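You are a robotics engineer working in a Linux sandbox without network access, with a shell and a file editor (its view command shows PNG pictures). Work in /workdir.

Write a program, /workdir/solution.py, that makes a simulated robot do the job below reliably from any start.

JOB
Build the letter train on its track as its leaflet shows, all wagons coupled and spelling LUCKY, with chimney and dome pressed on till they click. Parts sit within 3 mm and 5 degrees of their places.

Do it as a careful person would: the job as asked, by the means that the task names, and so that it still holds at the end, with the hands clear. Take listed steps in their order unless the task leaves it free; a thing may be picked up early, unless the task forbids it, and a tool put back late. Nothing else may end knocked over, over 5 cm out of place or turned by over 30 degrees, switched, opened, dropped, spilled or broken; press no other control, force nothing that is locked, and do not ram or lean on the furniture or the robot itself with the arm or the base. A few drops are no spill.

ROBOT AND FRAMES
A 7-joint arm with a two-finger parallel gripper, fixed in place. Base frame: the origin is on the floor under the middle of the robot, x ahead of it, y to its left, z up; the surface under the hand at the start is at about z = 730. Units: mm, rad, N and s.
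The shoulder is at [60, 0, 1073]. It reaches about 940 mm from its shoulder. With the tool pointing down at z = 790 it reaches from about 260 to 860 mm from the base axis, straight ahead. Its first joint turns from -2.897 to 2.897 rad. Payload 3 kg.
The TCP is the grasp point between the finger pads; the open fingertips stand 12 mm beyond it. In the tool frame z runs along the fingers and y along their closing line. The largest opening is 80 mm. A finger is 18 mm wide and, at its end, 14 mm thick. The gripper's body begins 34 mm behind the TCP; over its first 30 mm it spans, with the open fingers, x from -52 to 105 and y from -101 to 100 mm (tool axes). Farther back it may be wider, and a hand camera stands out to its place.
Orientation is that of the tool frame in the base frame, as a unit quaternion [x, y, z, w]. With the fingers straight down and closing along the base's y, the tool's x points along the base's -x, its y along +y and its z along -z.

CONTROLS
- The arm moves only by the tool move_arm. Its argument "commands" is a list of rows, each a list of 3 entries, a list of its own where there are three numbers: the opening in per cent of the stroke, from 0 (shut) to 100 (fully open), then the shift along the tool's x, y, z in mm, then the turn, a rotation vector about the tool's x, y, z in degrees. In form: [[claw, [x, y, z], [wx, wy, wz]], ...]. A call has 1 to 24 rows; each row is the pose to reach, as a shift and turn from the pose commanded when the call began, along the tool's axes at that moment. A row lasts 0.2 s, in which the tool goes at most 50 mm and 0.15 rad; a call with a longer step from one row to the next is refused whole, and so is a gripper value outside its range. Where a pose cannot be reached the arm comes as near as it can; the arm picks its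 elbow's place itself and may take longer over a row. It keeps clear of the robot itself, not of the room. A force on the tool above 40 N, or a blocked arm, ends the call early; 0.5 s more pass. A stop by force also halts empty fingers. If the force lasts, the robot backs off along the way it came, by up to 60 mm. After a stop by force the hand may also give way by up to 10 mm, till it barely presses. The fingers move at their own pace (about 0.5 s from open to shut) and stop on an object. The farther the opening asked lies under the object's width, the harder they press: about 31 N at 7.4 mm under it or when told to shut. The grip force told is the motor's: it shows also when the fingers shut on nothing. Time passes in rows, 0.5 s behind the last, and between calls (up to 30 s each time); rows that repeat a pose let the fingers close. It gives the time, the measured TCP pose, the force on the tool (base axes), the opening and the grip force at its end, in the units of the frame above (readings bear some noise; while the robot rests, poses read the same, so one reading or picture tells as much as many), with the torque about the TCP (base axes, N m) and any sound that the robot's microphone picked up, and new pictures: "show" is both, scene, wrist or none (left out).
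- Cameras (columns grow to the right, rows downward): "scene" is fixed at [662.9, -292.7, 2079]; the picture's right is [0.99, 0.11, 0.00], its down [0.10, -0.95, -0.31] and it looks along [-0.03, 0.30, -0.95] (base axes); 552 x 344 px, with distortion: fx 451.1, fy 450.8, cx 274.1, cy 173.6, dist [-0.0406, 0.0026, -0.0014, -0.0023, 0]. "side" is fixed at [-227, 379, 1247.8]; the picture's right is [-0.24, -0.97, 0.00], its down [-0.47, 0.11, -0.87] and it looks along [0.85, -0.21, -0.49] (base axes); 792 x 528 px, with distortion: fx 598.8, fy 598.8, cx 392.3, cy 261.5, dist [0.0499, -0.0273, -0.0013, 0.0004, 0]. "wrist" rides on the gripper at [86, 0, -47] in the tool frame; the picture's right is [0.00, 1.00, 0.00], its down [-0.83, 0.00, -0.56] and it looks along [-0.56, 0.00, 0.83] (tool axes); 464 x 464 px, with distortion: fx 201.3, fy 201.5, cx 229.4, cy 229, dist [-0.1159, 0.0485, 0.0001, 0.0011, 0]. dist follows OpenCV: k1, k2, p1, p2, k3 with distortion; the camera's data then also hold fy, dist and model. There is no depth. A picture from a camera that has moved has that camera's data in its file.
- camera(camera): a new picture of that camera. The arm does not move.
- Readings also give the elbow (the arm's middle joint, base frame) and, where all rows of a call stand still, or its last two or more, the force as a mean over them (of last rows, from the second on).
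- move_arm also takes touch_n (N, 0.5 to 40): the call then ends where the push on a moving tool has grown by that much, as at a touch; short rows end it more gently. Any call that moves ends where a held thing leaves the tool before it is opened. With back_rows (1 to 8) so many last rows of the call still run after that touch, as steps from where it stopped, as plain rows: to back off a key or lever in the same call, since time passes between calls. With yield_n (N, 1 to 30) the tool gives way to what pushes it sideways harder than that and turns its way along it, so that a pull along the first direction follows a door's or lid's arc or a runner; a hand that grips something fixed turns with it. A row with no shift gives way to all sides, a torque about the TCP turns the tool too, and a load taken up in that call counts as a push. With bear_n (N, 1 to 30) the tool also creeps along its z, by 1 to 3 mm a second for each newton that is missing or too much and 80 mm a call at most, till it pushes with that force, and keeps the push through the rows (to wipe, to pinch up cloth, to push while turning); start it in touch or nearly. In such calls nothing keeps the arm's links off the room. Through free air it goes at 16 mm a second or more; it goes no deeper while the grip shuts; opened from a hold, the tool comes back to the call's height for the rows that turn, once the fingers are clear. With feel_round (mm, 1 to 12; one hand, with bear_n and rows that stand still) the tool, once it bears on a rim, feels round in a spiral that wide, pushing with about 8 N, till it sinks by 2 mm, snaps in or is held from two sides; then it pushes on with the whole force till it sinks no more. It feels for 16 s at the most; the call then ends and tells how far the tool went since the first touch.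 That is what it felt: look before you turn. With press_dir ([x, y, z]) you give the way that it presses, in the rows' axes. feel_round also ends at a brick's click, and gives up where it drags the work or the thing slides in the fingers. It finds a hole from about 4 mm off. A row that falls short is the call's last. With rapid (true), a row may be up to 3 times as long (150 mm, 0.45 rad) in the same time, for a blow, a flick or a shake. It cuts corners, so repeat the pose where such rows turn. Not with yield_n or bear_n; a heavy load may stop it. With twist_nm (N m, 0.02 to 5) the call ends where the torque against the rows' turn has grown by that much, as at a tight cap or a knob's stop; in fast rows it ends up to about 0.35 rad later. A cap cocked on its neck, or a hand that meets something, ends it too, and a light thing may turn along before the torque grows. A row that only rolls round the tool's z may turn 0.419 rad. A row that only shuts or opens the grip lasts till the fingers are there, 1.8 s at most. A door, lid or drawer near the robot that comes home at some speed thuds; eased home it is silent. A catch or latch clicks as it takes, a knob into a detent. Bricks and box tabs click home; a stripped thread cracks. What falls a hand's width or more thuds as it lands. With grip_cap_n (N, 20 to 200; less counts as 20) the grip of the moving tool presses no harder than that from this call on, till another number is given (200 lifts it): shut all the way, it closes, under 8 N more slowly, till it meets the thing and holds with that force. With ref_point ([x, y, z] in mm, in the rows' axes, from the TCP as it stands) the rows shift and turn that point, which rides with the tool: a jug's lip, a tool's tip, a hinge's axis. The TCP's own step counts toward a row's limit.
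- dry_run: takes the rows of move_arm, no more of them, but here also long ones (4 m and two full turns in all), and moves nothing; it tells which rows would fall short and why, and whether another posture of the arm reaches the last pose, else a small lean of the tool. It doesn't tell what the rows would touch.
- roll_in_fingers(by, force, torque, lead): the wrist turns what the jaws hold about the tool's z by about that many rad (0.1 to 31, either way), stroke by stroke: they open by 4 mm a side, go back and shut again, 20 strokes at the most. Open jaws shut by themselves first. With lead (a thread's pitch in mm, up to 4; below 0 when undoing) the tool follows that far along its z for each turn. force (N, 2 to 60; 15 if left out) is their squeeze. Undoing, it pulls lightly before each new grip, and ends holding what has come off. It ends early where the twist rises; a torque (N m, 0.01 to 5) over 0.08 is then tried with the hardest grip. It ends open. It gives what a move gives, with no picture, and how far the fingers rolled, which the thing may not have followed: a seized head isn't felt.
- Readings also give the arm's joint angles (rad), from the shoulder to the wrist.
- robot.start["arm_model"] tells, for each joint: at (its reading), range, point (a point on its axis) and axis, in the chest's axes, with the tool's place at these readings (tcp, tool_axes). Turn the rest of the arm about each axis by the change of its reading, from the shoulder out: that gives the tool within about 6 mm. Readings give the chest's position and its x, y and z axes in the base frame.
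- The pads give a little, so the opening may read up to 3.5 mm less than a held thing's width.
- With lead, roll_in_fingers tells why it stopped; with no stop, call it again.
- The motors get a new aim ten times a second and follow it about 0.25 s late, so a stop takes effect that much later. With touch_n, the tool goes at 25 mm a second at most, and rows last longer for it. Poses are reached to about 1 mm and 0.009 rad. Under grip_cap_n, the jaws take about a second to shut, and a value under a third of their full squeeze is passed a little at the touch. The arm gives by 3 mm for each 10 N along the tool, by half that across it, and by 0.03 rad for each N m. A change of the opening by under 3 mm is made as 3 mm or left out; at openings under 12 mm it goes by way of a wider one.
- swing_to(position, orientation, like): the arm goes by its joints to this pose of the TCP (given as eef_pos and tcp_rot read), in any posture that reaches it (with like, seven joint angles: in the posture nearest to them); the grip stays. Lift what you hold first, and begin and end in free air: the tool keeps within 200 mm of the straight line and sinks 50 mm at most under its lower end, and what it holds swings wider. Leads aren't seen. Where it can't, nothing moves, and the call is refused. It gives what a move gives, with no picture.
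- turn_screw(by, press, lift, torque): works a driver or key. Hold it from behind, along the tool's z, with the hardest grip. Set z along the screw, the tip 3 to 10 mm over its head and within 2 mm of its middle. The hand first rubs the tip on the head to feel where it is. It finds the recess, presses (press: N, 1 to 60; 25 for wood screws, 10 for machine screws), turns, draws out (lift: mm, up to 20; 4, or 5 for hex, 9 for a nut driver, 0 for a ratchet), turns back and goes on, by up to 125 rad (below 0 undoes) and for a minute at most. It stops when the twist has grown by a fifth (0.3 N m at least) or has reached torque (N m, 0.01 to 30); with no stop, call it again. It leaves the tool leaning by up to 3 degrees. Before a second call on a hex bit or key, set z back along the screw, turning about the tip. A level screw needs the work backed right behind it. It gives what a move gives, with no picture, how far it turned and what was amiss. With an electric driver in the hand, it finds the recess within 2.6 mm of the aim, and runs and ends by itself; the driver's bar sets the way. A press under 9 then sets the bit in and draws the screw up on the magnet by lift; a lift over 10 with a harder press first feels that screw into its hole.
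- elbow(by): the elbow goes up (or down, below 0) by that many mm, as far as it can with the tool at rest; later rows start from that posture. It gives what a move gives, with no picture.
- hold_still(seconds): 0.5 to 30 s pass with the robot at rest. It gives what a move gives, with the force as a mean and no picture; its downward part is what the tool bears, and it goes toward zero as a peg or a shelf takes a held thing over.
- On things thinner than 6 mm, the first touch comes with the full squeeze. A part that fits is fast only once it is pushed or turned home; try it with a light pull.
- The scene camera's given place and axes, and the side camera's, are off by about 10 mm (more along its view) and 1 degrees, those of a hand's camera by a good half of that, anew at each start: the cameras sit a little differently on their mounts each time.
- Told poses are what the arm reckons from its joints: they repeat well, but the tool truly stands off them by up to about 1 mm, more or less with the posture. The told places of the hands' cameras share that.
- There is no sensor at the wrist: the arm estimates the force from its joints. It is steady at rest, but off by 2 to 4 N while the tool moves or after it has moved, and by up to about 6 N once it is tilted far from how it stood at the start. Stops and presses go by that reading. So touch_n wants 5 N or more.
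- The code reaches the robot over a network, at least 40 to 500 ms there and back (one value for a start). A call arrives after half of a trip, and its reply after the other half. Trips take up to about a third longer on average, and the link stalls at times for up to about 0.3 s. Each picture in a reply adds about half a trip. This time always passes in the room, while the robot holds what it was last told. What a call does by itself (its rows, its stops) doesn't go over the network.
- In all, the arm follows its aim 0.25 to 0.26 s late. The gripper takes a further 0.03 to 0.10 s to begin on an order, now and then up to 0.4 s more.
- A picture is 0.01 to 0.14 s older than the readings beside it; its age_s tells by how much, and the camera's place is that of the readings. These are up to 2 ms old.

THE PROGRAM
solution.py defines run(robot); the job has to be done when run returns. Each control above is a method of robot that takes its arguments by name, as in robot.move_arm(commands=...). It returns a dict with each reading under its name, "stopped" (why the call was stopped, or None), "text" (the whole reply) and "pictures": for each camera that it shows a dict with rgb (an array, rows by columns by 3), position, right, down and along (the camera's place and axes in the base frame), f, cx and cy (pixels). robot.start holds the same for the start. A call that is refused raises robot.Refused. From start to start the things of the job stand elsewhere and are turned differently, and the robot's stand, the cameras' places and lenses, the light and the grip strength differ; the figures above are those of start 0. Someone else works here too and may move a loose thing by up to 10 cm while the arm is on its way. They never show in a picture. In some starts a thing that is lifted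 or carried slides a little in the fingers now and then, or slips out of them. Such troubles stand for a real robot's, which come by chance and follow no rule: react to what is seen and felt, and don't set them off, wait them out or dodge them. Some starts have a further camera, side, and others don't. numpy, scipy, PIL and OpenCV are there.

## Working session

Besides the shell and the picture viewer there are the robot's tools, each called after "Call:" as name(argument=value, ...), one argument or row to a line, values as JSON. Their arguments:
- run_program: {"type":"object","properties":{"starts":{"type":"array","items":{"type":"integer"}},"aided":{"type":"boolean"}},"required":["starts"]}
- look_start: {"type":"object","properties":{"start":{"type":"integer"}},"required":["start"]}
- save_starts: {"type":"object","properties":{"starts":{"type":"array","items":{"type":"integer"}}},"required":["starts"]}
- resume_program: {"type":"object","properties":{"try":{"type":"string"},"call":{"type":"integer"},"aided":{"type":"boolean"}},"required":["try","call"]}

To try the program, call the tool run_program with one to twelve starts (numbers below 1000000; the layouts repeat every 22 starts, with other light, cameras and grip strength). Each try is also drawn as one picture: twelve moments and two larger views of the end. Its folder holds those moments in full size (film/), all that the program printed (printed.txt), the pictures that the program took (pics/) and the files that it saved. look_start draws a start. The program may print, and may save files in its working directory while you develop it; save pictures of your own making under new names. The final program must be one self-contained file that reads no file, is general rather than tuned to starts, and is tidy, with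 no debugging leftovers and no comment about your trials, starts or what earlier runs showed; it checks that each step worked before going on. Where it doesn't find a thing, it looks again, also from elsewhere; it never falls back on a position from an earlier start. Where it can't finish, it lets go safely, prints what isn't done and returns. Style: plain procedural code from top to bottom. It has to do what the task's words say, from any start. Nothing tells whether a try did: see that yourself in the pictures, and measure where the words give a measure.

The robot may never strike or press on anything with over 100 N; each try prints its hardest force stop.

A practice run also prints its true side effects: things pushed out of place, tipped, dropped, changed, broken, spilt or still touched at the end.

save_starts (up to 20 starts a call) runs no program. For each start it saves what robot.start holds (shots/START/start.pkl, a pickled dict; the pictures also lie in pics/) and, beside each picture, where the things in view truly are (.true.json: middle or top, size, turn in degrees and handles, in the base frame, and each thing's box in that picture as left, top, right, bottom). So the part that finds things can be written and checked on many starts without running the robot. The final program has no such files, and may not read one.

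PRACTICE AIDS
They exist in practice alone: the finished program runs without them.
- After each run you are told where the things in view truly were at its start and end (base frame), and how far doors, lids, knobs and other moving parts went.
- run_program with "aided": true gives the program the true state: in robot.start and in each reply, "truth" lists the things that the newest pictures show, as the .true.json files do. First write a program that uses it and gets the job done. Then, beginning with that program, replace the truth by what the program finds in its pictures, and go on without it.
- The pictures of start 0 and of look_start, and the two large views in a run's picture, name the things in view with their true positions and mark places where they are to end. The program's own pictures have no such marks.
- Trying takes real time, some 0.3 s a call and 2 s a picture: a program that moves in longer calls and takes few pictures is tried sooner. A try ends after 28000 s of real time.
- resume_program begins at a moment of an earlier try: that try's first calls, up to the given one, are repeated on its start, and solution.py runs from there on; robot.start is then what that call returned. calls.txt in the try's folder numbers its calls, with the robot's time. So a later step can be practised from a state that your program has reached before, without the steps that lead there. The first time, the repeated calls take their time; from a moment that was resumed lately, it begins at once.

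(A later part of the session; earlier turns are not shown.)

```bash
cd /workdir && cat src/d_arm.py src/e_look.py
```

```text
# ---------------------------------------------------------------- the arm and the room it has

MAP_CORNER, MAP_CELL, MAP_SIZE = np.array([-1000., -1200.]), 1.25, 1920


def make_arm(start):
    model = start["arm_model"]
    chest = frame(start["chest position"], np.array(start["chest axes"]).T)
    points = apply(chest, model["point"])
    tool = chest @ frame(model["tcp"], Rotation.from_matrix(np.array(model["tool_axes"]).T).as_matrix())
    return Bag(at=np.array(model["at"]), limits=np.array(model["range"]).T, points=points, tool=tool,
               axes=unit(np.array(model["axis"]) @ chest[:3, :3].T), shoulder=points[0])


def forward(arm, joints):
    """For rows of joint angles: the tool's poses, how each joint would move it, and the wrist's centre."""
    link, points, axes = frame(np.zeros((len(joints), 3))), [], []
    for point, axis, change in zip(arm.points, arm.axes, (joints - arm.at).T):
        points.append(apply(link, point))
        axes.append(link[:, :3, :3] @ axis)
        swing = rotation_of(change[:, None] * axis)
        link = link @ frame(point - swing @ point, swing)
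    tools, points, axes = link @ arm.tool, np.stack(points, 1), np.stack(axes, 1)
    return tools, np.concatenate([np.cross(axes, tools[:, None, :3, 3] - points) / 300, axes], 2), points[:, 5]


def converge(arm, goals, joints):
    """Joint angles for a stack of tool poses, found from a guess; and a strain that is inf where there are none."""
    low, high = arm.limits
    damping = np.diag([1e-4, 1e-4, .1, 1e-4, .005, 1e-4, 1e-4])
    for _ in range(20):
        tools, rates, _ = forward(arm, joints)
        miss = np.c_[(goals[:, :3, 3] - tools[:, :3, 3]) / 300,
                     vector_of(goals[:, :3, :3] @ np.swapaxes(tools[:, :3, :3], 1, 2))]
        step = np.linalg.solve(rates @ np.swapaxes(rates, 1, 2) + damping, rates @ miss[..., None])[..., 0]
        joints = joints + step / np.maximum(np.abs(step).max(1, keepdims=True) / .5, 1)
        joints[:, 3] = np.maximum(joints[:, 3], .62)
    joints[:, 6] = (joints[:, 6] - low[6]) % (2 * np.pi) + low[6]
    spare = np.minimum(joints - low, high - joints).min(1)
    strain = (4 * np.maximum(1 - joints[:, 3], 0) + 4 * np.maximum(.4 - spare, 0) + 1.5 * np.abs(joints[:, 2])
              + .3 * np.abs(joints[:, 4]) + 2 * np.maximum(.3 - np.abs(joints[:, 5]), 0))
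    return joints, np.where((length(miss) < .003) & (spare > .1), strain, np.inf)


def solve_joints(arm, goals):
    """Elbow-up joint angles for a stack of tool poses, and their strain."""
    wrists = goals[:, :3, 3] - 207 * goals[:, :3, 2] - arm.shoulder
    bearing = np.arctan2(wrists[:, 1], wrists[:, 0])
    local = rotation_of(-bearing[:, None] * Z) @ goals[:, :3, :3]
    spin = np.arctan2(local[:, 1, 0] + local[:, 0, 1], local[:, 1, 1] - local[:, 0, 0])
    roll = np.arctan2(local[:, 1, 2], -local[:, :, 2] @ unit((1, 0, .55)))
    guess = np.tile([0, .4, 0, 1.7, 0, 1.04, 0], (len(goals), 1))
    guess[:, 0], guess[:, 6] = bearing, spin
    joints, strain = converge(arm, goals, guess)
    again = np.flatnonzero((strain > 1) & (goals[:, 2, 2] > -.94))
    guess[:, 4], guess[:, 5], guess[:, 6] = roll, .6, spin - .8 * roll
    other, other_strain = converge(arm, goals[again], guess[again])
    better = other_strain < strain[again]
    joints[again[better]], strain[again[better]] = other[better], other_strain[better]
    return joints, strain


def hand_solids(opening, margin=0.0):
    """Both fingers and the gripper's body in the tool frame."""
    solids = []
    for side in (-1, 1):
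        def section(inner, outer, half, z):
            return rect(-half - margin, half + margin, side * (opening / 2 + inner - margin),
                        side * (opening / 2 + outer + margin), z)
        solids += [loft([section(0, 14, 9, 12), section(0, 14, 9, -6)]),
                   loft([section(5, 15, 9, -6), section(12, 27, 10.5, -24)]),
                   loft([section(5, 27, 10.5, -24), section(5, 27, 10.5, -34)])]
    return solids + [box(-19 - margin, 19 + margin, -103 - margin, 103 + margin, -130, -34 + margin)]


def make_hand():
    """Points on one finger, and on all that rides above the fingers."""
    z, across, deep = grid((12, 9, 5, 1, -3, -6, -10, -15, -20, -24, -34), np.linspace(-1, 1, 5), np.linspace(0, 1, 4)).T
    half, inner, outer = (np.interp(z, (-24, -7, -6), sizes) for sizes in ((10.5, 9, 9), (12, 5, 0), (27, 15, 14)))
    finger = np.c_[across * half, inner + deep * (outer - inner), z]
    body = join("pale", hand_solids(0, 3)[6:] + [
        box(-56, -20, -20, 20, -88, -40), box(20, 70, -12, 12, -105, -60), box(68, 110, -22, 22, -90, -34),
        lathe((0, 0, 0), Z, [(-290, 55), (-100, 50)])])
    near, far = sample_skin(body, 7).points, sample_skin(body, 18).points
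    return Bag(finger=finger, body=np.vstack([near[near[:, 2] > -62], far[far[:, 2] <= -62]]))


def hand_points(cell, opening):
    finger = cell.hand.finger + Y * opening / 2
    return np.vstack([finger, finger * (1, -1, 1), cell.hand.body])


def map_cells(points):
    cells = np.clip(((points[..., :2] - MAP_CORNER) / MAP_CELL).astype(int), 0, MAP_SIZE - 1)
    return cells[..., 0], cells[..., 1]


def map_heights(cell, margin, without=()):
    """The height of whatever stands within margin of each place."""
    heights = np.full((MAP_SIZE, MAP_SIZE), cell.table, np.float32)
    for thing in cell.things:
        if thing.pose is not None and thing is not cell.held and not any(thing is other for other in without):
            points = apply(thing.pose, thing.model.skin.points)
            np.maximum.at(heights, map_cells(points), points[:, 2].astype(np.float32))
    cv2.circle(heights, [int(index) for index in map_cells(cell.arm.shoulder)[::-1]], int(150 / MAP_CELL), 1300, -1)
    size = 2 * round(margin / MAP_CELL) + 1
    return cv2.dilate(heights, cv2.getStructuringElement(cv2.MORPH_ELLIPSE, (size, size)))


def headroom(heights, poses, points):
    """How far the lowest of the points stays above the map, for each of a stack of poses."""
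    rooms = [np.zeros(0)]
    for first in range(0, len(poses), 200):
        moved = apply(poses[first:first + 200], points)
        rooms.append((moved[..., 2] - heights[map_cells(moved)]).min(1))
    return np.concatenate(rooms)


def lose(thing):
    thing.last_seen, thing.pose, thing.seated = apply(thing.pose, thing.model.middle), None, False


def note(cell, reply):
    cell.reply, cell.joints, cell.width = reply, np.array(reply["joint angles"]), reply["width"]
    cell.tool = frame(reply["eef_pos"], Rotation.from_quat(reply["tcp_rot"]).as_matrix())
    if cell.held and cell.width < 4:
        lose(cell.held)
        cell.held = None
    if cell.held:
        cell.held.pose = cell.tool @ cell.in_hand


def follow(cell, poses, **options):
    """Moves the tool through the poses, one to a row. False if the move was cut short."""
    origin, held = cell.tool, cell.held
    for first in range(0, len(poses), 24):
        stretch = np.array(poses[first:first + 24])
        rows = [[cell.opening * 1.25, step[:3].tolist(), np.degrees(step[3:]).tolist()]
                for step in untwist(inverse(origin) @ stretch)]
        note(cell, cell.robot.move_arm(commands=rows, **options))
        origin = stretch[-1]
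        if cell.reply["stopped"] or cell.held is not held or gap(origin, cell.tool)[0] > 12:
            return False
    return True


def line(start, end, stride):
    """Poses at even steps on the straight way from start to end."""
    distance, angle = gap(start, end)
    count = int(max(distance / stride, angle / min(stride, 7))) + 1
    shares = np.arange(1, count + 1)[:, None] / count
    swing = vector_of(start[:3, :3].T @ end[:3, :3])
    return frame(start[:3, 3] + shares * (end[:3, 3] - start[:3, 3]), start[:3, :3] @ rotation_of(shares * swing))


def glide(cell, goal, stride=20, **options):
    return follow(cell, line(cell.tool, goal, stride), **options)


def set_opening(cell, opening):
    if opening != cell.opening:
        cell.opening = opening
        follow(cell, [cell.tool])


def thin_out(poses):
    """As few of the closely spaced poses as the length of a row allows."""
    kept = [poses[0]]
    for pose, following in zip(poses[1:], poses[2:]):
        distance, angle = gap(kept[-1], following)
        if distance > 42 or angle > 7.5:
            kept.append(pose)
    return kept[1:] + [poses[-1]]


def carried_points(cell):
    """Points on the hand and on what it holds, in the tool frame."""
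    load = [apply(cell.in_hand, cell.held.model.probes.points)] if cell.held else []
    return np.vstack([hand_points(cell, cell.width)] + load)


def route(cell, goal, joints):
    """Poses from here to goal: straight up, across as low as there is room, and straight down."""
    heights, points = map_heights(cell, 9), carried_points(cell)
    shares = np.linspace(0, 1, 8 + int(np.abs(joints - cell.joints) @ (50, 50, 50, 40, 25, 25, 20)))[:, None]
    way = forward(cell.arm, cell.joints + shares * (joints - cell.joints))[0]
    misses = untwist(inverse(way[[0, -1]]) @ (cell.tool, goal))
    way = way @ twist(misses[0] + shares * (misses[1] - misses[0]))
    inward = unit((cell.arm.shoulder - way[:, :3, 3]) * (1, 1, 0)) * np.sin(np.pi * shares)
    ways = [shifted(way, bow * inward) for bow in (0, 50, 110)]
    needs = [way[:, 2, 3] + 9 - headroom(heights, way, points) for way in ways]
    best = np.argmin([need.max() + 20 * bow for bow, need in enumerate(needs)])
    across, short = ways[best], needs[best] > way[:, 2, 3]
    if not short.any():
        return thin_out(across) + [goal]
    across[:, 2, 3] = np.maximum(across[:, 2, 3], needs[best][short].max())
    return [*line(cell.tool, across[0], 30), across[0], *thin_out(across), across[-1], *line(across[-1], goal, 30), goal]


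def travel(cell, goal, joints):
    """Takes the tool to goal. Where the arm's posture is in the way, it changes posture high above."""
    held = cell.held
    for attempt in range(2):
        follow(cell, route(cell, goal, joints))
        if cell.held is not held or length(cell.reply["contact_force"]) > 20:
            return False
        if gap(cell.tool, goal)[0] < 5 and gap(cell.tool, goal)[1] < 2:
            return True
        if attempt == 0:
            glide(cell, shifted(cell.tool, Z * max(TABLE + 230 - cell.tool[2, 3], 10)))
            above = shifted(goal, Z * max(TABLE + 230 - goal[2, 3], 10))
            try:
                note(cell, cell.robot.swing_to(position=above[:3, 3].tolist(), like=joints.tolist(),
                                               orientation=Rotation.from_matrix(above[:3, :3]).as_quat().tolist()))
            except cell.robot.Refused:
                break
    return False


def settle(cell, goal, point, within, away=Z):
    """Brings a point that rides with the tool to within that distance of where goal puts it.

    The joints stick a little, so each correction comes in by the same small loop.
    """
    aside = unit(np.cross(Z, goal[:3, 3] - cell.arm.shoulder))
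    loop = [shifted(goal, by * away + out * aside) for by, out in ((9, 2), (9, 2), (7, 0), (3.5, 0), (0, 0))]
    for _ in range(5):
        follow(cell, loop)
        if length(np.cross(apply(cell.tool, point) - apply(goal, point), away)) < within and gap(cell.tool, goal)[1] < .8:
            break


# ---------------------------------------------------------------- looking

STATIONS = np.array([(-440, -150), (-235, -150), (-30, -150), (175, -150), (380, -150), (540, -120), (400, 20),
                     (130, 0), (-130, 0), (-400, 20), (-600, -150)])


def take_view(cell):
    view = make_view(cell.robot.camera(camera="wrist")["pictures"]["wrist"])
    view.width = cell.width
    return prepare(cell, view)


def inspect(cell, target, distance, count, earlier=()):
    """Pictures of a point from about that distance, from sides that differ as much as the arm allows."""
    bearing, rise, offset, scale = grid(np.arange(0, 360, 15), (35, 50, 65, 80), (6, 22, 38), (1, 1.4)).T
    lean = 90 - rise - offset
    rotations = turn(Z, bearing) @ turn(Y, 180 - lean)
    sights = rotations @ np.stack([-np.sin(np.radians(offset)), 0 * offset, np.cos(np.radians(offset))], 1)[..., None]
    sights = sights[..., 0]
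    eyes = target - sights * distance * scale[:, None]
    poses = frame(eyes - rotations @ cell.lens[:3, 3], rotations)
    joints, strain = solve_joints(cell.arm, poses)
    heights = map_heights(cell, 10)
    way = target + np.linspace(.3, .7, 20)[:, None, None] * (eyes - target)
    hidden = (way[..., 2] < heights[map_cells(way)] - 12).any(0)
    cost = strain + np.abs(lean) / 50 + np.abs(rise - 52) / 50 + 2 * (scale - 1) + 2 * hidden
    cost[headroom(heights, poses, carried_points(cell)) < 14] = np.inf
    used, views = [unit(target - view.told[:3, 3]) for view in earlier], []
    for _ in range(count + 3):
        if len(views) == count or not np.isfinite(cost).any():
            break
        alike = np.max([np.maximum(sights @ sight, .45) for sight in used], 0) if used else 0
        best = np.argmin(cost + 6 * alike + .25 * length(joints - cell.joints))
        cost[best] = np.inf
        if travel(cell, poses[best], joints[best]):
            views.append(take_view(cell))
            used.append(sights[best])
    return views


def parts_of(cell):
    return [thing for thing in cell.things if not thing.model.flat]


def middle_of(thing):
    return apply(thing.pose, thing.model.middle)


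def is_sound(fit):
    return fit is not None and fit.edges > .45 and (fit.paint > .15 or fit.shown < .15 or fit.edges > .6)


def refit(cell, thing, views, firm=None, reaches=(5, 4, 3, 2, 2)):
    """A fit of a thing about where it is thought to be; None if the views don't show that place."""
    model, others = thing.model, placed(cell, thing)
    views = facing(views, model, thing.pose, 6)
    if views:
        pose = refine(model, thing.pose, views, others, firm, reaches)
        return judge(model, pose, views, others, gather_evidence(views, model, others))


def update(cell, thing, views, firm=None):
    """Corrects a thing's pose from the views; False if they don't bear it out."""
    fit = refit(cell, thing, views, firm)
    if is_sound(fit):
        thing.pose = fit.pose
    return is_sound(fit)


def hold_of(thing):
    """How firmly a thing that others sit on is held to its known pose."""
    return stiffness((.3, 1, .4), (.1, .05, .15)) if thing.model.flat else stiffness((1.5, 1.5, .4), (.5, .5, 1.5))


def examine(cell, part, expected=False):
    """Takes close pictures of a part and finds anew how it lies. Gives the views, or None if the part is lost."""
    model, others, place = part.model, placed(cell, part), middle_of(part)
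    set_opening(cell, 80)
    views = inspect(cell, place, 105 + model.radius, 3)
    fits = [refit(cell, part, views)]
    if not (expected and is_sound(fits[0]) and fits[0].edges > .6):
        fits.append(search_near(model, place, views, others, gather_evidence(views, model, others)))
    fit = max(filter(None, fits), key=lambda fit: fit.merit, default=None)
    if not is_sound(fit):
        return lose(part)
    part.pose = fit.pose
    return views


def find_bench(cell):
    """The track's rough place, as a frame that has the robot on its -y side. None if no picture shows it."""
    span = np.arange(-900, 901, 40)
    guesses = level_poses(frame(Z * TABLE), span, span, np.arange(0, 360, 12))
    guesses = guesses[np.abs(length(guesses[:, :2, 3]) - 600) < 330]
    pictures = list(cell.robot.start["pictures"].values())
    for bearing in (40, -10, -60, 90, None):
        views = [make_view(picture) for picture in pictures]
        for view in views:
            view.hidden = np.zeros(view.image.shape[:2], bool)
            label_pixels(view, find_white([view]))
        pose, share = find_flat(cell.models["track"], views, guesses, [])
        if share > .13:
            return pose @ frame(rotation=turn(Z, 180 * (apply(inverse(pose), cell.arm.shoulder)[1] > 0)))
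        if bearing is not None:
            lookout = frame(rotation=turn(Z, bearing)) @ frame((430, 0, 1150), turn(Y, 180) @ turn(Z, 180))
            travel(cell, lookout, solve_joints(cell.arm, lookout[None])[0][0])
            pictures = [cell.robot.camera(camera=name)["pictures"][name] for name in ("scene", "wrist")]


def tour(cell, stations):
    """Pictures of these (x, y) of the bench."""
    return [view for x, y in stations for view in inspect(cell, apply(cell.bench, (x, y, 25)), 260, 3)]


def find_furniture(cell, views):
    """Finds the track, the two boards and the leaflet. False if one of them doesn't show."""
    for name, xs, ys, headings in (
            ("track", np.arange(-140, 141, 20), np.arange(-120, 121, 20), (-12, 0, 12, 168, 180, 192)),
            ("engine board", np.arange(-560, -100, 25), np.arange(-300, -80, 25), np.arange(-18, 19, 6)),
            ("letter board", np.arange(-100, 380, 25), np.arange(-300, -80, 25), np.arange(-18, 19, 6)),
            ("leaflet", np.arange(-300, 301, 25), np.arange(20, 260, 20), np.arange(-18, 19, 6))):
        thing = named(cell, name)[0]
        model, others = thing.model, placed(cell, thing)
        pose, share = find_flat(model, views, level_poses(cell.bench, xs, ys, headings), others)
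        thing.pose = refine(model, pose, facing(views, model, pose, 8), others, LEVEL, (8, 6, 4, 3))
        if share < (.02 if name == "leaflet" else .08):
            return False
    return True


def take_stock(cell, views):
    """Drops the poses that the views speak against, and searches them for every part that is missing."""
    for part in parts_of(cell):
        if part.pose is not None and part is not cell.held:
            fit = refit(cell, part, views)
            if fit and fit.shown > .3 and fit.paint < 0 and fit.edges < .45:
                lose(part)
    for part in parts_of(cell):
        if part.pose is None:
            fit = search(cell, part, views)
            if fit and fit.edges > .2 and fit.merit > 0:
                part.pose, part.doubtful = fit.pose, fit.edges < .55 or fit.paint < .3
    for part in parts_of(cell):
        if part.pose is not None and part.doubtful:
            part.doubtful = False
            examine(cell, part)


def survey(cell):
    """Finds all things, and learns how the hand camera sits. False if the track can't be found."""
    cell.bench = find_bench(cell)
    if cell.bench is None:
        return False
    things = cell.things
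    cell.things = [Bag(model=cell.models["leaflet"], pose=cell.bench @ frame((x, 60, 0))) for x in (-200, 200)]
    cell.things += [Bag(model=join_slab(), pose=cell.bench @ frame((x, y, 0))) for x, y in grid((-400, 0, 400), [-150])]
    views = tour(cell, STATIONS[:5])
    cell.things = things
    cell.white, cell.mount = find_white(views), mount_from_pads(cell, views)
    if not find_furniture(cell, [prepare(cell, view) for view in views]):
        return False
    refine_mount(cell, views, (5, 4, 3, 3, 2, 2))
    take_stock(cell, [prepare(cell, view) for view in views])
    return True


def join_slab():
    return Bag(skin=Bag(points=grid(np.arange(-200, 200, 8), np.arange(-220, 220, 8), [80])), paint=None)


def look_for(cell, part):
    """Looks for a lost part: around where it was last seen, then all over the bench and beyond. True if found."""
    set_opening(cell, 80)
    stations = list(STATIONS)
    if part.last_seen is not None:
        last = apply(inverse(cell.bench), part.last_seen)[:2]
        stations = [last] + sorted(stations, key=lambda station: length(station - last))
    for station in stations:
        take_stock(cell, tour(cell, [station]))
        if part.pose is not None:
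            return True
    return False


def named(cell, name):
    return [thing for thing in cell.things if thing.name == name]
```

```bash
cd /workdir && cat src/f_plan.py
```

```text
# ---------------------------------------------------------------- grips and plans

def sample_grips(model):
    """Tool poses on a part at which both pads hold it firmly, with the width held, the opening needed and a cost."""
    centre = model.middle * Z
    reach = 6 * int(length(model.corners - centre).max() / 6 + 3)
    span = np.arange(-reach, reach + 1)
    cells, pad = grid(span, span), grid(np.arange(-8, 9), np.arange(-8, 9))
    off_grooves = (np.abs(pad) > 2).all(1)
    x, z = grid(span[12:-12:3], span[12:-12:2]).T.astype(int) + reach
    ceiling = np.interp(span - span[x, None], (-21, -20, 23, 24, 64, 65), (-40, -34, -34, -60, -60, -34))
    found = []
    for closing in (Y,) if model.round else (Y, -Y, X, -X, Z, -Z):
        along = Y if closing[2] else -Z
        down = np.c_[np.cross(closing, along), closing, along]
        origins = centre + cells @ down[:, ::2].T
        faces = np.array([100 - cast(model, origins + 100 * way, -way)[0].clip(0, 200) for way in (closing, -closing)])
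        for pitch in turn(Y, np.arange(0, 360, 15)):
            source = np.clip(np.round(cells @ pitch[::2, ::2].T) + reach, 0, 2 * reach).astype(int)
            relief = faces[:, source @ (len(span), 1)].reshape(2, len(span), -1)
            inner, outer, shank, channel = (ndimage.maximum_filter(relief, (1, *size))
                                            for size in ((13, 13), (21, 21), (25, 29), (25, 1)))
            top, nearest = inner[:, x, z], np.where(relief[0] > -99, span, 999).min(1)
            channel = np.maximum.accumulate(channel, 2)[:, x, z + 11]
            opening = top.sum(0) + 2 * (channel - top).max(0) + 9
            fits = ((outer[:, x, z] - top < .9) & (shank[:, x, np.maximum(z - 23, 0)] - top < 3.5)).all(0)
            fits &= (top.sum(0) > 8) & (opening < 79) & (nearest - span[z, None] > ceiling).all(1)
            under = relief[:, x[fits, None] + pad[:, 0].astype(int), z[fits, None] + pad[:, 1].astype(int)]
            touch = (under > top[:, fits, None] - .4).all(0)
            share = touch / np.maximum(touch.sum(1, keepdims=True), 1)
            middle = share @ pad
            spread = np.einsum("nk,ki,kj->nij", share, pad, pad) - middle[:, :, None] * middle[:, None]
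            narrow, wide = np.sqrt(np.abs(np.linalg.eigvalsh(spread)) + 1e-6).T
            local = np.c_[span[x], (top[0] - top[1]) / 2, span[z]][fits]
            contact = centre + (local + np.insert(middle, 1, 0, 1)) @ (down @ pitch).T
            cost = 4 / wide + 2 / (narrow + 1) + length(middle) / 5 + length(contact[:, :2]) / 12 + contact[:, 2] / 60
            poses = frame(centre + (local - 3 * Z) @ (down @ pitch).T, down @ pitch)
            cost[~(touch & off_grooves).any(1)] = np.inf
            good = np.argsort(cost)[:(cost < min(cost.min(initial=9) + 2, 6.5)).sum()]
            good = good[wide[good] > 2.2][::1 + len(good) // 70]
            found.append((poses[good], top.sum(0)[fits][good], opening[fits][good], cost[good], 0 * good + len(found)))
    return Bag(**dict(zip(("poses", "widths", "openings", "costs", "kinds"), map(np.concatenate, zip(*found)))))


def some(grips, index):
    return Bag(**{key: values[index] for key, values in vars(grips).items()})


def sample_rests(model):
    """The ways in which a part lies still, as poses on the plane z = 0."""
    centre = np.average(model.skin.points, 0, model.skin.areas)
    tipped = turn(Z, np.arange(0, 360, 30)) @ turn(X, 14) @ -Z
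    rests = np.zeros((0, 4, 4))
    for down in ConvexHull(model.corners).equations[:, :3]:
        rotation = Rotation.align_vectors(-Z, down)[0].as_matrix()
        points = (model.corners - centre) @ rotation.T
        height = -points[:, 2].min()
        known = (rests[:, 2, :3] @ model.twins[:, :3, :3] @ -down > .95).any()
        square = np.abs(down).max() > .9 and down[2] < .5
        if square and not known and ((points @ tipped.T).max(0) > height - .05).all():
            rests = np.concatenate([rests, frame(Z * height - rotation @ centre, rotation)[None]])
    return steadied(model, rests)


def steadied(model, poses):
    """Spins a round part about its axis, so that its y is level."""
    spin = np.degrees(np.arctan2(poses[..., 2, 1], poses[..., 2, 0]))
    return poses @ frame(rotation=turn(Z, spin)) if model.round else poses


def finger_room(cell, heights, tools, openings, step):
    fingers = [tools @ frame(side * Y * openings[:, None] / 2, turn(Z, 90 - 90 * side)) for side in (1, -1)]
    return np.minimum(*(headroom(heights, finger, cell.hand.finger[::step]) for finger in fingers))


def hand_room(cell, heights, tools, openings, step=1):
    """How far the hand stays above the map in each pose; step thins out the points tested."""
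    return np.minimum(finger_room(cell, heights, tools, openings, step), headroom(heights, tools, cell.hand.body[::step]))


def rate_grips(cell, model, poses, grips, maps):
    """For each pose of a part and each grip: the best way for the arm to be there, and its cost (inf if none)."""
    tools = (steadied(model, poses)[:, None] @ model.twins)[:, None] @ grips.poses[:, None]
    shape, tools = tools.shape[:3], tools.reshape(-1, 4, 4)
    widths, openings = (np.broadcast_to(values[:, None], shape).ravel() for values in (grips.widths, grips.openings))
    lean = np.degrees(np.arccos(np.clip(-tools[:, 2, 2], -1, 1)))
    index = np.flatnonzero((lean < 77) & (np.abs(tools[:, 2, 1]) < .75))
    for back, spread, step in ((0, openings, 23), (0, widths, 1), (0, openings, 1), (15, openings, 3),
                               (35, openings, 3), (55, openings, 3)):
        index = index[hand_room(cell, maps.tight, tools[index] @ frame(-back * Z), spread[index], step) > 1.2]
    costs, joints = np.full(len(tools), np.inf), np.zeros((len(tools), 7))
    joints[index], strain = solve_joints(cell.arm, tools[index])
    index, strain = index[np.isfinite(strain)], strain[np.isfinite(strain)]
    room = hand_room(cell, maps.wide, tools[index], openings[index], 2)
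    costs[index] = strain + (lean[index] / 40) ** 2 + np.clip(4 - room, 0, 6) / 4
    wrists = forward(cell.arm, joints[index])[2]
    costs[index[wrists[:, 2] < maps.coarse[map_cells(wrists)] + 70]] = np.inf
    for tool in cell.shunned:
        distance, angle = gap(tools[index], tool)
        costs[index] += 4 * ((distance < 25) & (angle < 22))
    best = costs.reshape(shape).argmin(2) + np.arange(shape[0] * shape[1]).reshape(shape[:2]) * shape[2]
    return Bag(costs=costs[best], tools=tools[best], joints=joints[best])


def map_room(cell, without):
    tight, wide = map_heights(cell, 2, without), map_heights(cell, 6, without)
    return Bag(tight=tight, wide=wide, coarse=cv2.dilate(wide, np.ones((101, 101))))


def parking_places(cell, part):
    """Places on the boards at which a part could be put down for a while."""
    model, places = part.model, []
    around, beside = map_heights(cell, model.radius + 8, [part]), map_heights(cell, 26, [part])
    for board in (thing for thing in placed(cell) if thing.model.paint == BOARD):
        def free(heights, spot):
            return heights[map_cells(apply(board.pose, spot))] < board.pose[2, 3] + BOARD_TOP + 3

        half = board.model.high[0] - model.radius - 8
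        spots = grid(np.linspace(-half, half, 9), [max(model.radius - 85, -60)], [BOARD_TOP])
        spots = spots[free(around, spots)]
        for spot in spots[np.unique(np.linspace(0, len(spots) - 1, min(len(spots), 3)).astype(int))]:
            for rest in model.rests:
                headings = np.arange(0, 1 if model.round and rest[2, 2] > .9 else 360, 30)
                places += [Bag(base=board, offset=offset, entry=0) for offset in frame(spot, turn(Z, headings)) @ rest]
        for x, size in board.model.slots:
            if size == model.tenon and free(beside, (x, 51, BOARD_TOP)):
                places += [Bag(base=board, offset=offset, entry=10)
                           for offset in frame((x, 51, BOARD_TOP), turn(Z, np.array((0, 180))))]
    return places


def poses_of(places):
    return np.array([place.base.pose @ place.offset for place in places])


def rate_picks(cell, part, grips, maps, twists):
    """Like rate_grips for a part as it lies, but also for grips that turn it a little as the fingers close."""
    middle = apply(part.pose, part.model.middle)
    poses = frame(middle, turn(Z, np.array(twists))) @ frame(-middle) @ part.pose
    ways = []
    for degrees, pose in zip(twists, poses):
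        wider = some(grips, slice(None))
        wider.openings = np.minimum(grips.openings + abs(degrees) * .8, 80)
        way = some(rate_grips(cell, part.model, pose[None], wider, maps), 0)
        way.openings, way.twists = wider.openings, degrees + 0 * wider.openings
        if degrees:
            index = np.flatnonzero(np.isfinite(way.costs))
            x, y, z = np.moveaxis(apply(inverse(way.tools[index]) @ part.pose, part.model.probes.points), -1, 0)
            struck = ((np.abs(x) < 13) & (z < 15) & (np.abs(y) > way.openings[index, None] / 2 - 4)) | (z < -31)
            way.costs[index] += np.where(struck.any(1), np.inf, 2 + abs(degrees) / 8)
        ways.append(way)
    best = np.argmin([way.costs for way in ways], 0), np.arange(len(grips.costs))
    return Bag(**{key: np.array([vars(way)[key] for way in ways])[best] for key in vars(ways[0])})


def shortlist(cell, model, usable):
    """For each direction of the hand and each two situations, the best grip that would do in both."""
    grips, flat = model.grips, np.zeros((MAP_SIZE, MAP_SIZE), np.float32)
    usable = usable + [finger_room(cell, flat, rest @ twin @ grips.poses, grips.openings, 3) > 2
                       for rest in (*model.rests, np.eye(4)) for twin in model.twins[::12 if model.round else 1]]
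    order, chosen = np.argsort(grips.costs), []
    for first, second in combinations(usable, 2):
        both = order[(first & second)[order]]
        chosen.append(both[np.unique(grips.kinds[both], return_index=True)[1]])
    return np.unique(np.concatenate(chosen))


def plan_move(cell, part, seat, maps):
    """The first grip on a part's way to its seat, and the places at which it may be set down.

    Where one grip can't take it there, the way leads over the boards, where the part is gripped anew.
    Without a seat, the part is just put out of the way.
    """
    model, places = part.model, [seat] if seat else []
    grips = grips_of(model)
    pick = rate_picks(cell, part, grips, maps, (0,))
    onward = rate_grips(cell, model, poses_of(places), grips, maps).costs[0] if seat else grips.costs + np.inf
    remaining = np.zeros(len(places))
    if (pick.costs + grips.costs + onward).min() > 9:
        pick = rate_picks(cell, part, grips, maps, (0,) if model.round else (0, -15, 15, -30, 30))
        parkings = parking_places(cell, part)
        if parkings and np.isfinite(pick.costs).any():
            index = shortlist(cell, model, [np.isfinite(pick.costs), np.isfinite(onward)])
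            there = rate_grips(cell, model, poses_of(parkings), some(grips, index), maps).costs
            ahead = np.full(len(parkings), np.inf if seat else 0)
            for _ in range(4):
                onward[index] = np.minimum(onward[index], (there + ahead[:, None]).min(0))
                ahead = np.minimum(ahead, 3 + (there + (grips.costs + onward)[index]).min(1, initial=np.inf))
            places, remaining = places + parkings, np.r_[remaining, ahead]
    total = pick.costs + grips.costs + onward
    best = total.argmin()
    if np.isfinite(total[best]):
        return Bag(grip=some(grips, [best]), pick=some(pick, best), cost=total[best], places=places, remaining=remaining)


def choose_place(cell, part, plan, grip, maps):
    """The best of a plan's places for a part held in this grip, with the tool's pose and the joints for it."""
    ways = rate_grips(cell, part.model, poses_of(plan.places), grip, maps)
    best = (ways.costs[:, 0] + plan.remaining).argmin()
    if np.isfinite(ways.costs[best, 0]):
        place, way = plan.places[best], some(ways, (best, 0))
        offset = inverse(place.base.pose) @ way.tools @ inverse(grip.poses[0])
        return Bag(base=place.base, offset=offset, entry=place.entry, joints=way.joints, asked=place)


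def grips_of(model):
    if model.grips is None:
        model.grips, model.rests = sample_grips(model), sample_rests(model)
    return model.grips
```

```bash
cd /workdir && cat src/g_work.py dev/z_dev.py dev/common.py dev/ed.py dev/sm.sh dev/lg.sh
```

```text
# ---------------------------------------------------------------- picking and placing

def standoff(model, grip):
    """How far the tool must draw back from a grip till the fingertips are clear of the part."""
    return 24 - apply(inverse(grip), model.corners)[:, 2].min()


def see_in_hand(cell, view):
    """Finds how the held part sits between the fingers; False if the picture doesn't show it there."""
    part, lever = cell.held, adjoint(cell.in_hand)
    firm, loose = (lever.T @ stiffness(*errors) @ lever for errors in (((.8, .8, .8), (1, 2, 1)), ((4, .8, 4), (3, 12, 3))))
    fits = [refit(cell, part, [view], firm), refit(cell, part, [view], loose, (10, 8, 6, 4, 3, 2, 2))]
    if None in fits or max(fit.edges for fit in fits) < .55:
        model, others = part.model, placed(cell, part)
        evidence = gather_evidence([view], model, others)
        x, z, pitch = grid(np.arange(-12, 13, 3), np.arange(-6, 19, 3), np.arange(-60, 61, 10)).T
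        poses = cell.tool @ frame(np.c_[x, 0 * x, z], turn(Y, pitch)) @ cell.in_hand
        for pose in distinct(model, poses[np.argsort(-rate(model, poses, evidence))[:100]], 6):
            fits.append(judge(model, refine(model, pose, [view], others, loose), [view], others, evidence))
    fit = max(filter(None, fits), key=lambda fit: fit.merit * (1.05 if fit is fits[0] else 1), default=None)
    if is_sound(fit):
        part.pose, cell.in_hand = fit.pose, inverse(cell.tool) @ fit.pose
    return is_sound(fit)


def pick(cell, part, plan):
    """Grips a part as planned and lifts it a little. False if that didn't work, or the grip was only to turn it."""
    grip, tool = plan.grip.poses[0], plan.pick.tools
    back = frame(-Z * standoff(part.model, grip))
    if not travel(cell, tool @ back, plan.pick.joints):
        cell.shunned.append(tool)
        return False
    before = part.pose
    if not update(cell, part, [take_view(cell)], stiffness(1, 1)) or gap(before, part.pose)[0] > 5:
        return False
    tool = part.pose @ inverse(before) @ tool
    cell.opening = float(plan.pick.openings)
    settle(cell, tool @ back, -back[:3, 3], .5, -tool[:3, 2])
    arrived = glide(cell, tool, 4, touch_n=8)
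    if arrived:
        set_opening(cell, 0)
    if not arrived or plan.pick.twists or abs(cell.width - plan.grip.widths[0]) > 5:
        cell.shunned.append(tool)
        set_opening(cell, float(plan.pick.openings))
        glide(cell, tool @ back, 10)
        return False
    cell.in_hand = inverse(cell.tool) @ tool @ inverse(grip)
    cell.in_hand[1, 3] = inverse(grip)[1, 3]
    cell.held, part.seated = part, False
    glide(cell, shifted(cell.tool, Z * 25), 5)
    return cell.held is part


def let_go(cell, opening):
    """Opens the fingers and draws them back from the part."""
    back = standoff(cell.held.model, inverse(cell.in_hand))
    cell.held = None
    set_opening(cell, float(opening))
    glide(cell, cell.tool @ frame(-Z * back), 8)


def aim_at(place):
    """The pose that a part is to take; a wagon's ring has to meet the pin of the vehicle ahead."""
    pose, ahead = place.base.pose @ place.offset, getattr(place.asked, "ahead", None)
    if ahead is None:
        return pose
    pin = apply(inverse(pose) @ ahead.pose, (ahead.model.high[0] - 4.8, 0, 0))
    miss = (pin + 37 * X) * (1, 1, 0)
    return pose @ frame(miss - np.clip(miss, (-.5, -.2, 0), (.5, .2, 0)))


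def lower_onto(cell, place):
    """Carries the held part over its place, lines it up by sight and lowers it. True once it is down."""
    part, ahead = cell.held, getattr(place.asked, "ahead", None)
    if not travel(cell, shifted(aim_at(place) @ inverse(cell.in_hand), Z * (place.entry + 14)), place.joints):
        return False
    for offset in np.vstack([np.zeros((2, 3)), circle((0, 0, 0), Z, 1.1, 6)[[0, 2, 4, 1, 3, 5]]]):
        view, before = take_view(cell), cell.in_hand
        if not see_in_hand(cell, view) or gap(before, cell.in_hand)[0] > 4 or gap(before, cell.in_hand)[1] > 8:
            return False
        for guide in filter(None, (place.base, ahead)):
            if not update(cell, guide, [view], hold_of(guide)) and guide.model.paint != BOARD:
                cell.upset = True
                return False
        goal = aim_at(place)
        tool, point = goal @ frame(offset) @ inverse(cell.in_hand), cell.in_hand[:3, 3]
        settle(cell, shifted(tool, Z * (place.entry + 3)), point, .3)
        glide(cell, shifted(tool, Z * -.6), 1.5, touch_n=7)
        if cell.held is not part:
            return False
        if part.pose[2, 3] - goal[2, 3] < (2 if place.entry else 4):
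            return True
        glide(cell, shifted(tool, Z * (place.entry + 10)), 5)
        if cell.held is not part:
            return False
    return False


def set_down_anywhere(cell):
    """Lowers the held part onto the nearest free spot of a board, just as it is held, and lets go."""
    part = cell.held
    heights = map_heights(cell, part.model.radius + 10)
    spots = np.vstack([apply(board.pose, grid(np.arange(-120, 121, 20), (-40, -10, 20), [BOARD_TOP]))
                       for board in placed(cell) if board.model.paint == BOARD])
    tools = shifted(cell.tool, spots - middle_of(part))
    tools[:, 2, 3] += 20 - headroom(map_heights(cell, 5), tools, carried_points(cell))
    joints, strain = solve_joints(cell.arm, tools)
    costs = strain + heights[map_cells(spots)] + tools[:, 2, 3] + length(spots - middle_of(part)) / 100
    if np.isfinite(costs.min()):
        travel(cell, tools[costs.argmin()], joints[costs.argmin()])
    if cell.held:
        room = headroom(map_heights(cell, 2), cell.tool[None], carried_points(cell))[0]
        glide(cell, shifted(cell.tool, -Z * max(room + 1, 0)), 2, touch_n=6)
    if cell.held:
        let_go(cell, min(cell.width + 14, 80))


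def move_part(cell, part, plan, maps):
    """Carries out a plan's first move. Gives the place at which the part was set down, or None."""
    if not pick(cell, part, plan):
        return None
    grip = plan.grip
    for _ in range(3):
        if cell.held is None or not see_in_hand(cell, take_view(cell)):
            break
        distance, angle = gap(inverse(cell.in_hand), grip.poses[0])
        if distance > 2 or angle > 5:
            grip = some(grip, [0])
            grip.poses, grip.widths = inverse(cell.in_hand)[None], np.array([cell.width])
            grip.openings = np.minimum(grip.openings + max(cell.width - plan.grip.widths[0], 0), 80)
        place = choose_place(cell, part, plan, grip, maps)
        if place is None or cell.upset:
            break
        if lower_onto(cell, place):
            let_go(cell, grip.openings[0])
            return place.asked
    if cell.held:
        set_down_anywhere(cell)


def press_home(cell, part, seat):
    """Presses a part down its peg with the shut fingertips. True once it clicks."""
    bearing, lean, spin = grid(np.arange(0, 360, 30), (0, 12, 24, 36), np.arange(0, 360, 30)).T
    rotations = turn(Z, bearing) @ turn(Y, 180 - lean) @ turn(Z, spin)
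    top = apply(seat.base.pose @ seat.offset, part.model.high * Z)
    tips = grid((-1, 1), (-1, 1), [1]) * (9, 14, 12)
    sunk = (rotations @ tips.T)[:, 2].min(1) - 12 * rotations[:, 2, 2]
    tools = frame(top - rotations[:, :, 2] * 12 - Z * sunk[:, None] * .6, rotations)
    joints, strain = solve_joints(cell.arm, tools)
    costs = strain + lean / 8 + .1 * length(joints - cell.joints)
    costs[hand_room(cell, map_heights(cell, 4, [part]), tools, 0 * lean) < 4] = np.inf
    best = costs.argmin()
    if not np.isfinite(costs[best]) or not travel(cell, shifted(tools[best], Z * 25), joints[best]):
        return False
    tool = tools[best]
    set_opening(cell, 0)
    settle(cell, shifted(tool, Z * 8), Z * 12, .5)
    idle = np.array(cell.reply["contact_force"])
    glide(cell, shifted(tool, Z * -6), 2, touch_n=5)
    for _ in range(16):
        push = cell.reply["contact_force"] - idle
        if "click" in cell.reply["text"] or cell.reply["stopped"] and push[2] > 20 or push[2] > 33:
            break
        glide(cell, shifted(cell.tool, push * (.25, .25, 0) - 2.5 * Z), 4)
    clicked = "click" in cell.reply["text"]
    for _ in range(2):
        glide(cell, shifted(tool, Z * 25), 8)
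    return clicked


# ---------------------------------------------------------------- the job

def misfit(part, seat):
    """How far a part is from its seat, in mm and degrees."""
    relative = inverse(seat.base.pose @ seat.offset) @ part.pose
    distance, angle = gap(relative @ part.model.twins, np.eye(4))
    return distance.min(), np.degrees(np.arccos(min(relative[2, 2], 1))) / 3 if part.model.round else angle.min()


def fit_part(cell, part, seat):
    """Brings a part to its seat and makes sure that it sits. False if many tries fail."""
    target, pressed, place = Bag(**vars(seat)), not part.model.round, None
    target.offset = seat.offset @ frame(Z * 3.5 * part.model.round)
    for _ in range(14):
        if part.pose is None and not look_for(cell, part):
            return False
        views = examine(cell, part, place is target)
        if not views:
            continue
        if misfit(part, seat)[0] < 20:
            update(cell, seat.base, views, hold_of(seat.base))
        distance, angle = misfit(part, seat)
        if pressed and distance < 2.2 and angle < 3.5:
            part.seated = True
            return True
        if part.model.round and distance < 5.5 and angle < 4:
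            press_home(cell, part, seat)
            pressed = True
            continue
        maps = map_room(cell, [part])
        plan = plan_move(cell, part, target, maps)
        if plan is None:
            return False
        cell.upset, pressed = False, not part.model.round
        place = move_part(cell, part, plan, maps)
    return False


def list_steps(cell):
    """The parts in the leaflet's order, each with its seat: what it sits on, where, and how far it is lowered in."""
    def one(name):
        return named(cell, name)[0]

    def seat(base, x, z, entry, ahead=None):
        return Bag(base=base, offset=frame((x, 0, z)), entry=entry, ahead=ahead)

    track, chassis, boiler = one("track"), one("chassis"), one("boiler")
    wagons = sorted(named(cell, "wagon"),
                    key=lambda wagon: 999 if wagon.pose is None else apply(inverse(track.pose), middle_of(wagon))[0])
    steps = [(chassis, seat(track, -182, 17.9, 4))]
    steps += [(wagon, seat(track, -85 + 74 * number, 17.9, 8, ahead))
              for number, (ahead, wagon) in enumerate(zip([chassis] + wagons, wagons))]
    steps += [(boiler, seat(chassis, -20, 27.7, 10)), (one("cab"), seat(chassis, 31, 27.7, 10)),
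              (one("roof"), seat(one("cab"), 0, 51.7, 8)),
              (one("chimney"), seat(boiler, -18.2, 37.5, 5)), (one("dome"), seat(boiler, 10.7, 37.5, 5))]
    return steps + [(one(name), seat(wagon, 0, 27.7, 10)) for name, wagon in zip("LUCKY", wagons)]


def set_up(robot):
    models = make_models()
    names = ["track", "engine board", "letter board", "leaflet", "chassis", "cab", "L", "boiler", "K",
             *["wagon"] * 5, "Y", "C", "dome", "U", "roof", "chimney"]
    things = [Bag(name=name, model=models[name], pose=None, last_seen=None, seated=False, doubtful=False) for name in names]
    cell = Bag(robot=robot, arm=make_arm(robot.start), hand=make_hand(), models=models, things=things, table=TABLE,
               held=None, in_hand=None, opening=80, shunned=[], upset=False, mount=np.eye(4), white=np.zeros(2))
    note(cell, robot.start)
    cell.lens = inverse(cell.tool) @ make_view(robot.start["pictures"]["wrist"]).told
    return cell


def run(robot):
    cell = set_up(robot)
    if not survey(cell):
        print("Not done: the track, the boards or the leaflet could not be found.")
        return
    for part, seat in list_steps(cell):
        if not fit_part(cell, part, seat):
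            print("Not done:", part.name)
            break
    glide(cell, shifted(cell.tool, Z * 60))


# ================================================================ development logging
import time as _time, pickle as _pickle, traceback as _tb
_LOG = open('log.txt', 'w', buffering=1); _D = Bag(depth=0, pics=0, calls=0, cell=None, shots=[], t0=_time.time())
np.set_printoptions(suppress=True, linewidth=200, precision=2)
def _log(*a): print('  ' * _D.depth + ' '.join(str(x) for x in a), file=_LOG)
def _fit(f): return 'None' if f is None else f'm{f.merit:.0f} p{f.paint:.2f} s{f.shown:.2f} e{f.edges:.2f}'
def _d(a, b):
    u = untwist(inverse(a) @ b); return f'{u[:3].round(2)} {np.degrees(u[3:]).round(1)}'
class _Robot:
    def __init__(s, r): s.r = r; s.start = r.start; s.Refused = r.Refused
    def __getattr__(s, name):
        def call(**k):
            _D.calls += 1; r = getattr(s.r, name)(**k)
            if name == 'camera': _D.pics += 1; return r
            extra = [l for l in r['text'].split('\n') if l and not l.startswith(('t:','eef_pos','tcp_rot','contact_force','ft_torque','width','finger_force','joint','elbow','chest','mean force','stopped'))]
            f = np.array(r['contact_force'])
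            if r['stopped'] or extra or 'touch_n' in k or name != 'move_arm' or length(f) > 6:
                _log(f"#{_D.calls} t{r['t']:.0f} {name} z{r['eef_pos'][2]} F{f} w{r['width']}", (r['stopped'] or '')[:60], ' | '.join(extra)[:200])
            return r
        return call
def _save(cell):
    _pickle.dump(dict(things=[(t.name, t.pose) for t in cell.things], mount=cell.mount, white=cell.white, bench=cell.bench, lens=cell.lens), open('cell.pkl', 'wb'))
def _wrap(name, before=None, after=None, indent=True):
    f = globals()[name]
    def g(*a, **k):
        memo = before(*a, **k) if before else None
        _D.depth += indent
        try: r = f(*a, **k)
        finally: _D.depth -= indent
        if after: after(r, memo, *a, **k)
        return r
    globals()[name] = g
def _shot(r, m, cell):
    _D.shots.append(dict(n=_D.pics, call=_D.calls, told=r.told, width=r.width, mount=cell.mount, tool=cell.tool, held=cell.held and cell.held.name,
        things=[(getattr(t, 'name', None), t.pose) for t in cell.things]))
_wrap('take_view', None, _shot, 0)
_wrap('refit', lambda c, t, *a: t.pose, lambda r, m, c, t, v, *a: None if _D.quiet else _log('refit', t.name, f'pic{_D.pics}x{len(v)}', _fit(r), '' if r is None else _d(m, r.pose)), 0)
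_D.quiet = False
_wrap('take_stock', lambda *a: setattr(_D, 'quiet', True), lambda *a: setattr(_D, 'quiet', False), 0)
_wrap('lose', lambda t: _log('LOSE', t.name), None, 0)
_wrap('search', None, lambda r, m, c, t, *a: _log('search', t.name, _fit(r), '' if r is None else (apply(r.pose, t.model.middle).round(), r.pose[2, :3].round(2))), 0)
_wrap('examine', lambda c, p, *a: _log('examine', p.name, f'#{_D.calls}') or p.pose, lambda r, m, c, p, *a: _log(' ->', bool(r), *((middle_of(p).round(1), 'up', p.pose[2, :3].round(2), _d(m, p.pose)) if r else ())))
_lean = lambda t: int(np.degrees(np.arccos(np.clip(-t[2, 2], -1, 1))))
_wrap('plan_move', lambda *a: _time.time(), lambda r, m, c, p, *a: _log('plan', p.name, None if r is None else f'cost {r.cost:.1f} y{r.grip.poses[0,:3,1].round()} z{r.grip.poses[0,:3,2].round(2)} at{r.grip.poses[0,:3,3].round(1)} w{r.grip.widths[0]:.1f} o{r.pick.openings:.0f} tw{r.pick.twists:.0f} lean {_lean(r.pick.tools)} q{r.pick.joints} places {len(r.places)}', f'{_time.time()-m:.1f}s'), 0)
_wrap('choose_place', None, lambda r, m, c, p, plan, g, *a: _log('place', None if r is None else f'{r.base.name} {r.offset[:3,3].round()} up{r.offset[2,:3].round(1)} lean {_lean(r.base.pose@r.offset@g.poses[0])} q{r.joints}'), 0)
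_wrap('pick', lambda c, p, *a: _log('pick', f'#{_D.calls}'), lambda r, m, c, p, plan: _log(' ->', r, 'width', c.width, 'for', plan.grip.widths[0].round(1)))
_wrap('see_in_hand', lambda c, v: c.in_hand, lambda r, m, c, v: _log('in hand', r, _d(inverse(m), inverse(c.in_hand))))
_wrap('lower_onto', lambda c, p: _log('lower', f'#{_D.calls}'), lambda r, m, c, p: _log(' ->', r, _d(aim_at(p), c.held.pose) if c.held else 'empty'))
_wrap('settle', lambda *a: _D.calls, lambda r, m, c, g, p, w, *a: _log(f'settle {_D.calls-m}', (apply(c.tool, p) - apply(g, p)).round(2), gap(c.tool, g)[1].round(2)), 0)
_wrap('travel', None, lambda r, m, c, g, q: None if r and np.abs(c.joints - q).max() < .8 else _log('travel', r, np.round(gap(c.tool, g), 1), 'q', q, 'now', c.joints), 0)
_wrap('fit_part', lambda c, p, s: _log(f"== {p.name} #{_D.calls} t{c.reply['t']:.0f} real {_time.time()-_D.t0:.0f}"), lambda r, m, c, p, s: _log('== done ' + _d(s.base.pose @ s.offset, p.pose) if r else '== FAILED'))
_wrap('survey', None, lambda r, m, c: (_log('mount', _d(np.eye(4), c.mount), 'white', c.white, [(t.name, _d(c.bench, t.pose)) for t in c.things[:4] if t.pose is not None]), r and _save(c)))
for _n in ('press_home', 'set_down_anywhere', 'look_for', 'let_go'):
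    _wrap(_n, (lambda n: lambda *a: _log(n, f'#{_D.calls}'))(_n), lambda r, *a: r is not None and _log(' ->', r))
_wrap('set_up', None, lambda r, *a: setattr(_D, 'cell', r), 0)
_run = run
def run(robot):
    try: _run(_Robot(robot))
    except Exception:
        _log(_tb.format_exc()); print(_tb.format_exc()[-400:])
    _pickle.dump(_D.shots, open('shots.pkl', 'wb'))
    _log(f"END t{_D.cell.reply['t']:.0f} real {_time.time()-_D.t0:.0f} cpu {_time.process_time():.0f}")

def _restore(robot, folder, call):
    st = _pickle.load(open(folder + '/cell.pkl', 'rb')); sh = [x for x in _pickle.load(open(folder + '/shots.pkl', 'rb')) if x['call'] <= call + 1][-1]
    if 'wrist' not in robot.start['pictures']: robot.start['pictures'] = robot.camera(camera='wrist')['pictures']
    cell = set_up(robot); cell.mount, cell.white, cell.bench = sh['mount'], st['white'], st['bench']; cell.opening = 80
    for t, (n, p) in zip(cell.things, sh['things']): t.pose = p
    return cell
import sys,pickle,glob,time,os,json
SRC='/workdir/src/'
for _f in sorted(glob.glob(SRC+'[a-z]*.py')): exec(compile(open(_f).read(),_f,'exec'),globals())
sys.path.insert(0,'/workdir/dev');from mont import mont
np.set_printoptions(suppress=True,linewidth=200,precision=2)
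NAMES={'display track':'track','engine chassis':'chassis','engine boiler':'boiler','engine cab':'cab','cab roof':'roof','train wagon':'wagon','red letter':'L','orange letter':'U','yellow letter':'C','green letter':'K','purple letter':'Y','engine chimney':'chimney'}
SURV={int(f.split('start')[1].split('/')[0]):f for f in sorted(glob.glob('/workdir/runs/00[78]_*/survey.pkl'))}
SURV=dict(sorted(SURV.items()))
M=make_models()
def load(s):
    d=pickle.load(open(SURV[s],'rb'));V=[]
    for x in d['views']:
        v=make_view(x['p']);v.tool=x['tool'];v.width=x['width'];V.append(v)
    return V,d['start']
def true_pose(t):
    m=M[NAMES[t['name']]];R=turn(Z,t['yaw']);return frame(np.array(t['centre'])-R@m.middle,R)
COL=np.array([(128,128,128),(40,90,130),(90,160,220),(255,255,150),(0,0,0),(0,0,255),(0,128,255),(0,230,255),(0,170,0),(255,80,0),(180,0,140),(255,255,255),(255,0,255)],np.uint8)
def canvas(lo,hi,n=900):
    im=np.full((n,n,3),255,np.uint8);lo=np.array(lo,float);hi=np.array(hi,float)
    f=lambda p:(((np.asarray(p)-lo)/(hi-lo)*(1,-1)+(0,1))*n).astype(int)
    for g in np.arange(-3,3,.5):
        x,y=f((g,g));cv2.line(im,(int(x),0),(int(x),n),(220,220,220));cv2.line(im,(0,int(y)),(n,int(y)),(220,220,220));cv2.putText(im,str(g),(int(x),n-5),0,.4,(0,0,0));cv2.putText(im,str(g),(0,int(y)),0,.4,(0,0,0))
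    def put(P,c):
        for p in f(P): cv2.circle(im,(int(p[0]),int(p[1])),1,[int(a) for a in c],-1)
    return im,put
def run_views(run,ns):
    run=run if os.path.isdir(run) else glob.glob(f'/workdir/runs/{run}')[0]
    fs=sorted([f for f in glob.glob(run+'/pics/*_wrist.png') if not os.path.basename(f).startswith('000_')],key=lambda f:int(os.path.basename(f).split('_')[0]))
    shots={s['n']:s for s in pickle.load(open(run+'/shots.pkl','rb'))};st=pickle.load(open(run+'/cell.pkl','rb'))
    s=shots[ns[-1]]
    cell=Bag(things=[Bag(name=a,model=M[a],pose=p,seated=False,doubtful=False,last_seen=None) for a,p in s['things'] if a],mount=s['mount'] if ns[-1]>20 else st['mount'],white=st['white'],bench=st['bench'],lens=st['lens'],held=None,table=TABLE,models=M,shunned=[],hand=make_hand())
    cell.arm=make_arm(pickle.load(open(f"/workdir/shots/{int(run.split('start')[1])%22}/start.pkl",'rb')))
    V=[]
    for n in ns:
        j=json.load(open(fs[n-1][:-3]+'json'));j['rgb']=cv2.imread(fs[n-1])[...,::-1].copy();v=make_view(j);v.width=shots[n]['width'];v.tool=shots[n]['tool'];V.append(prepare(cell,v))
    return cell,V
def D(a,b):
    u=untwist(inverse(a)@b);return f'{u[:3].round(2)} {np.degrees(u[3:]).round(1)}'
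def F(f): return 'None' if f is None else f'm{f.merit:.0f} p{f.paint:.2f} s{f.shown:.2f} e{f.edges:.2f}'
def sub(p,a,b,n=1):
    p='/workdir/'+p;s=open(p).read();assert a in s,(p,a);open(p,'w').write(s.replace(a,b) if n==0 else s.replace(a,b,n))
def cut(p,a,b,new):
    p='/workdir/'+p;s=open(p).read();i=s.index(a);j=s.index(b,i) if b else len(s);open(p,'w').write(s[:i]+new+s[j:])
#!/bin/bash
# summary of runs: per step, number of picks, lowering pecks, losses, final misfit
for d in /workdir/runs/$1*; do python - "$d" <<'P'
import sys,re
d=sys.argv[1];t=open(d+'/log.txt').read()
out=[]
for blk in re.split(r'\n(?=== \w+ #)',t)[1:]:
    name=blk.split()[1];picks=len(re.findall(r'^ *pick #',blk,re.M));lose=re.findall(r'LOSE (\w+)',blk);sd=blk.count('set_down_anywhere')
    pecks=sum(len(re.findall(r'settle',b.split(' ->')[0]))-1 for b in blk.split('lower #')[1:] if 'settle' in b.split(' ->')[0])
    m=re.search(r'== done \[(.*?)\]',blk);e=[float(x) for x in m.group(1).split()] if m else None
    s=name+('' if picks==1 else f' {picks}picks')+(f' {pecks}pecks' if pecks else '')+(f' {sd}setdown' if sd else '')+(f' lost:{",".join(lose)}' if lose else '')
    s+=' FAIL' if e is None else (f' x{e[0]:.1f}' if name in('chassis','wagon') else '')+(f' !{e}' if max(map(abs,e[1:]))>1.3 else '')
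    out.append(s)
print(d.split('/')[-1],'|',' | '.join(out),'|',t.strip().split('\n')[-1],'EXC' if 'Traceback' in t else '')
P
done
#!/bin/bash
# lg.sh RUN 'from-pattern' NLINES [exclude-regex]
sed -n "/$2/,\$p" /workdir/runs/$1/log.txt | grep -v "w[0-9.]*  joints allow a turn about the tool's z of$" | sed "s/ | joints allow.*//; s/ joints allow.*//; s/stopped in row \([0-9]*\): the force on the tool changed.*/TOUCH/" | grep -v "${4:-zzzz}" | cut -c1-140 | head -$3
```

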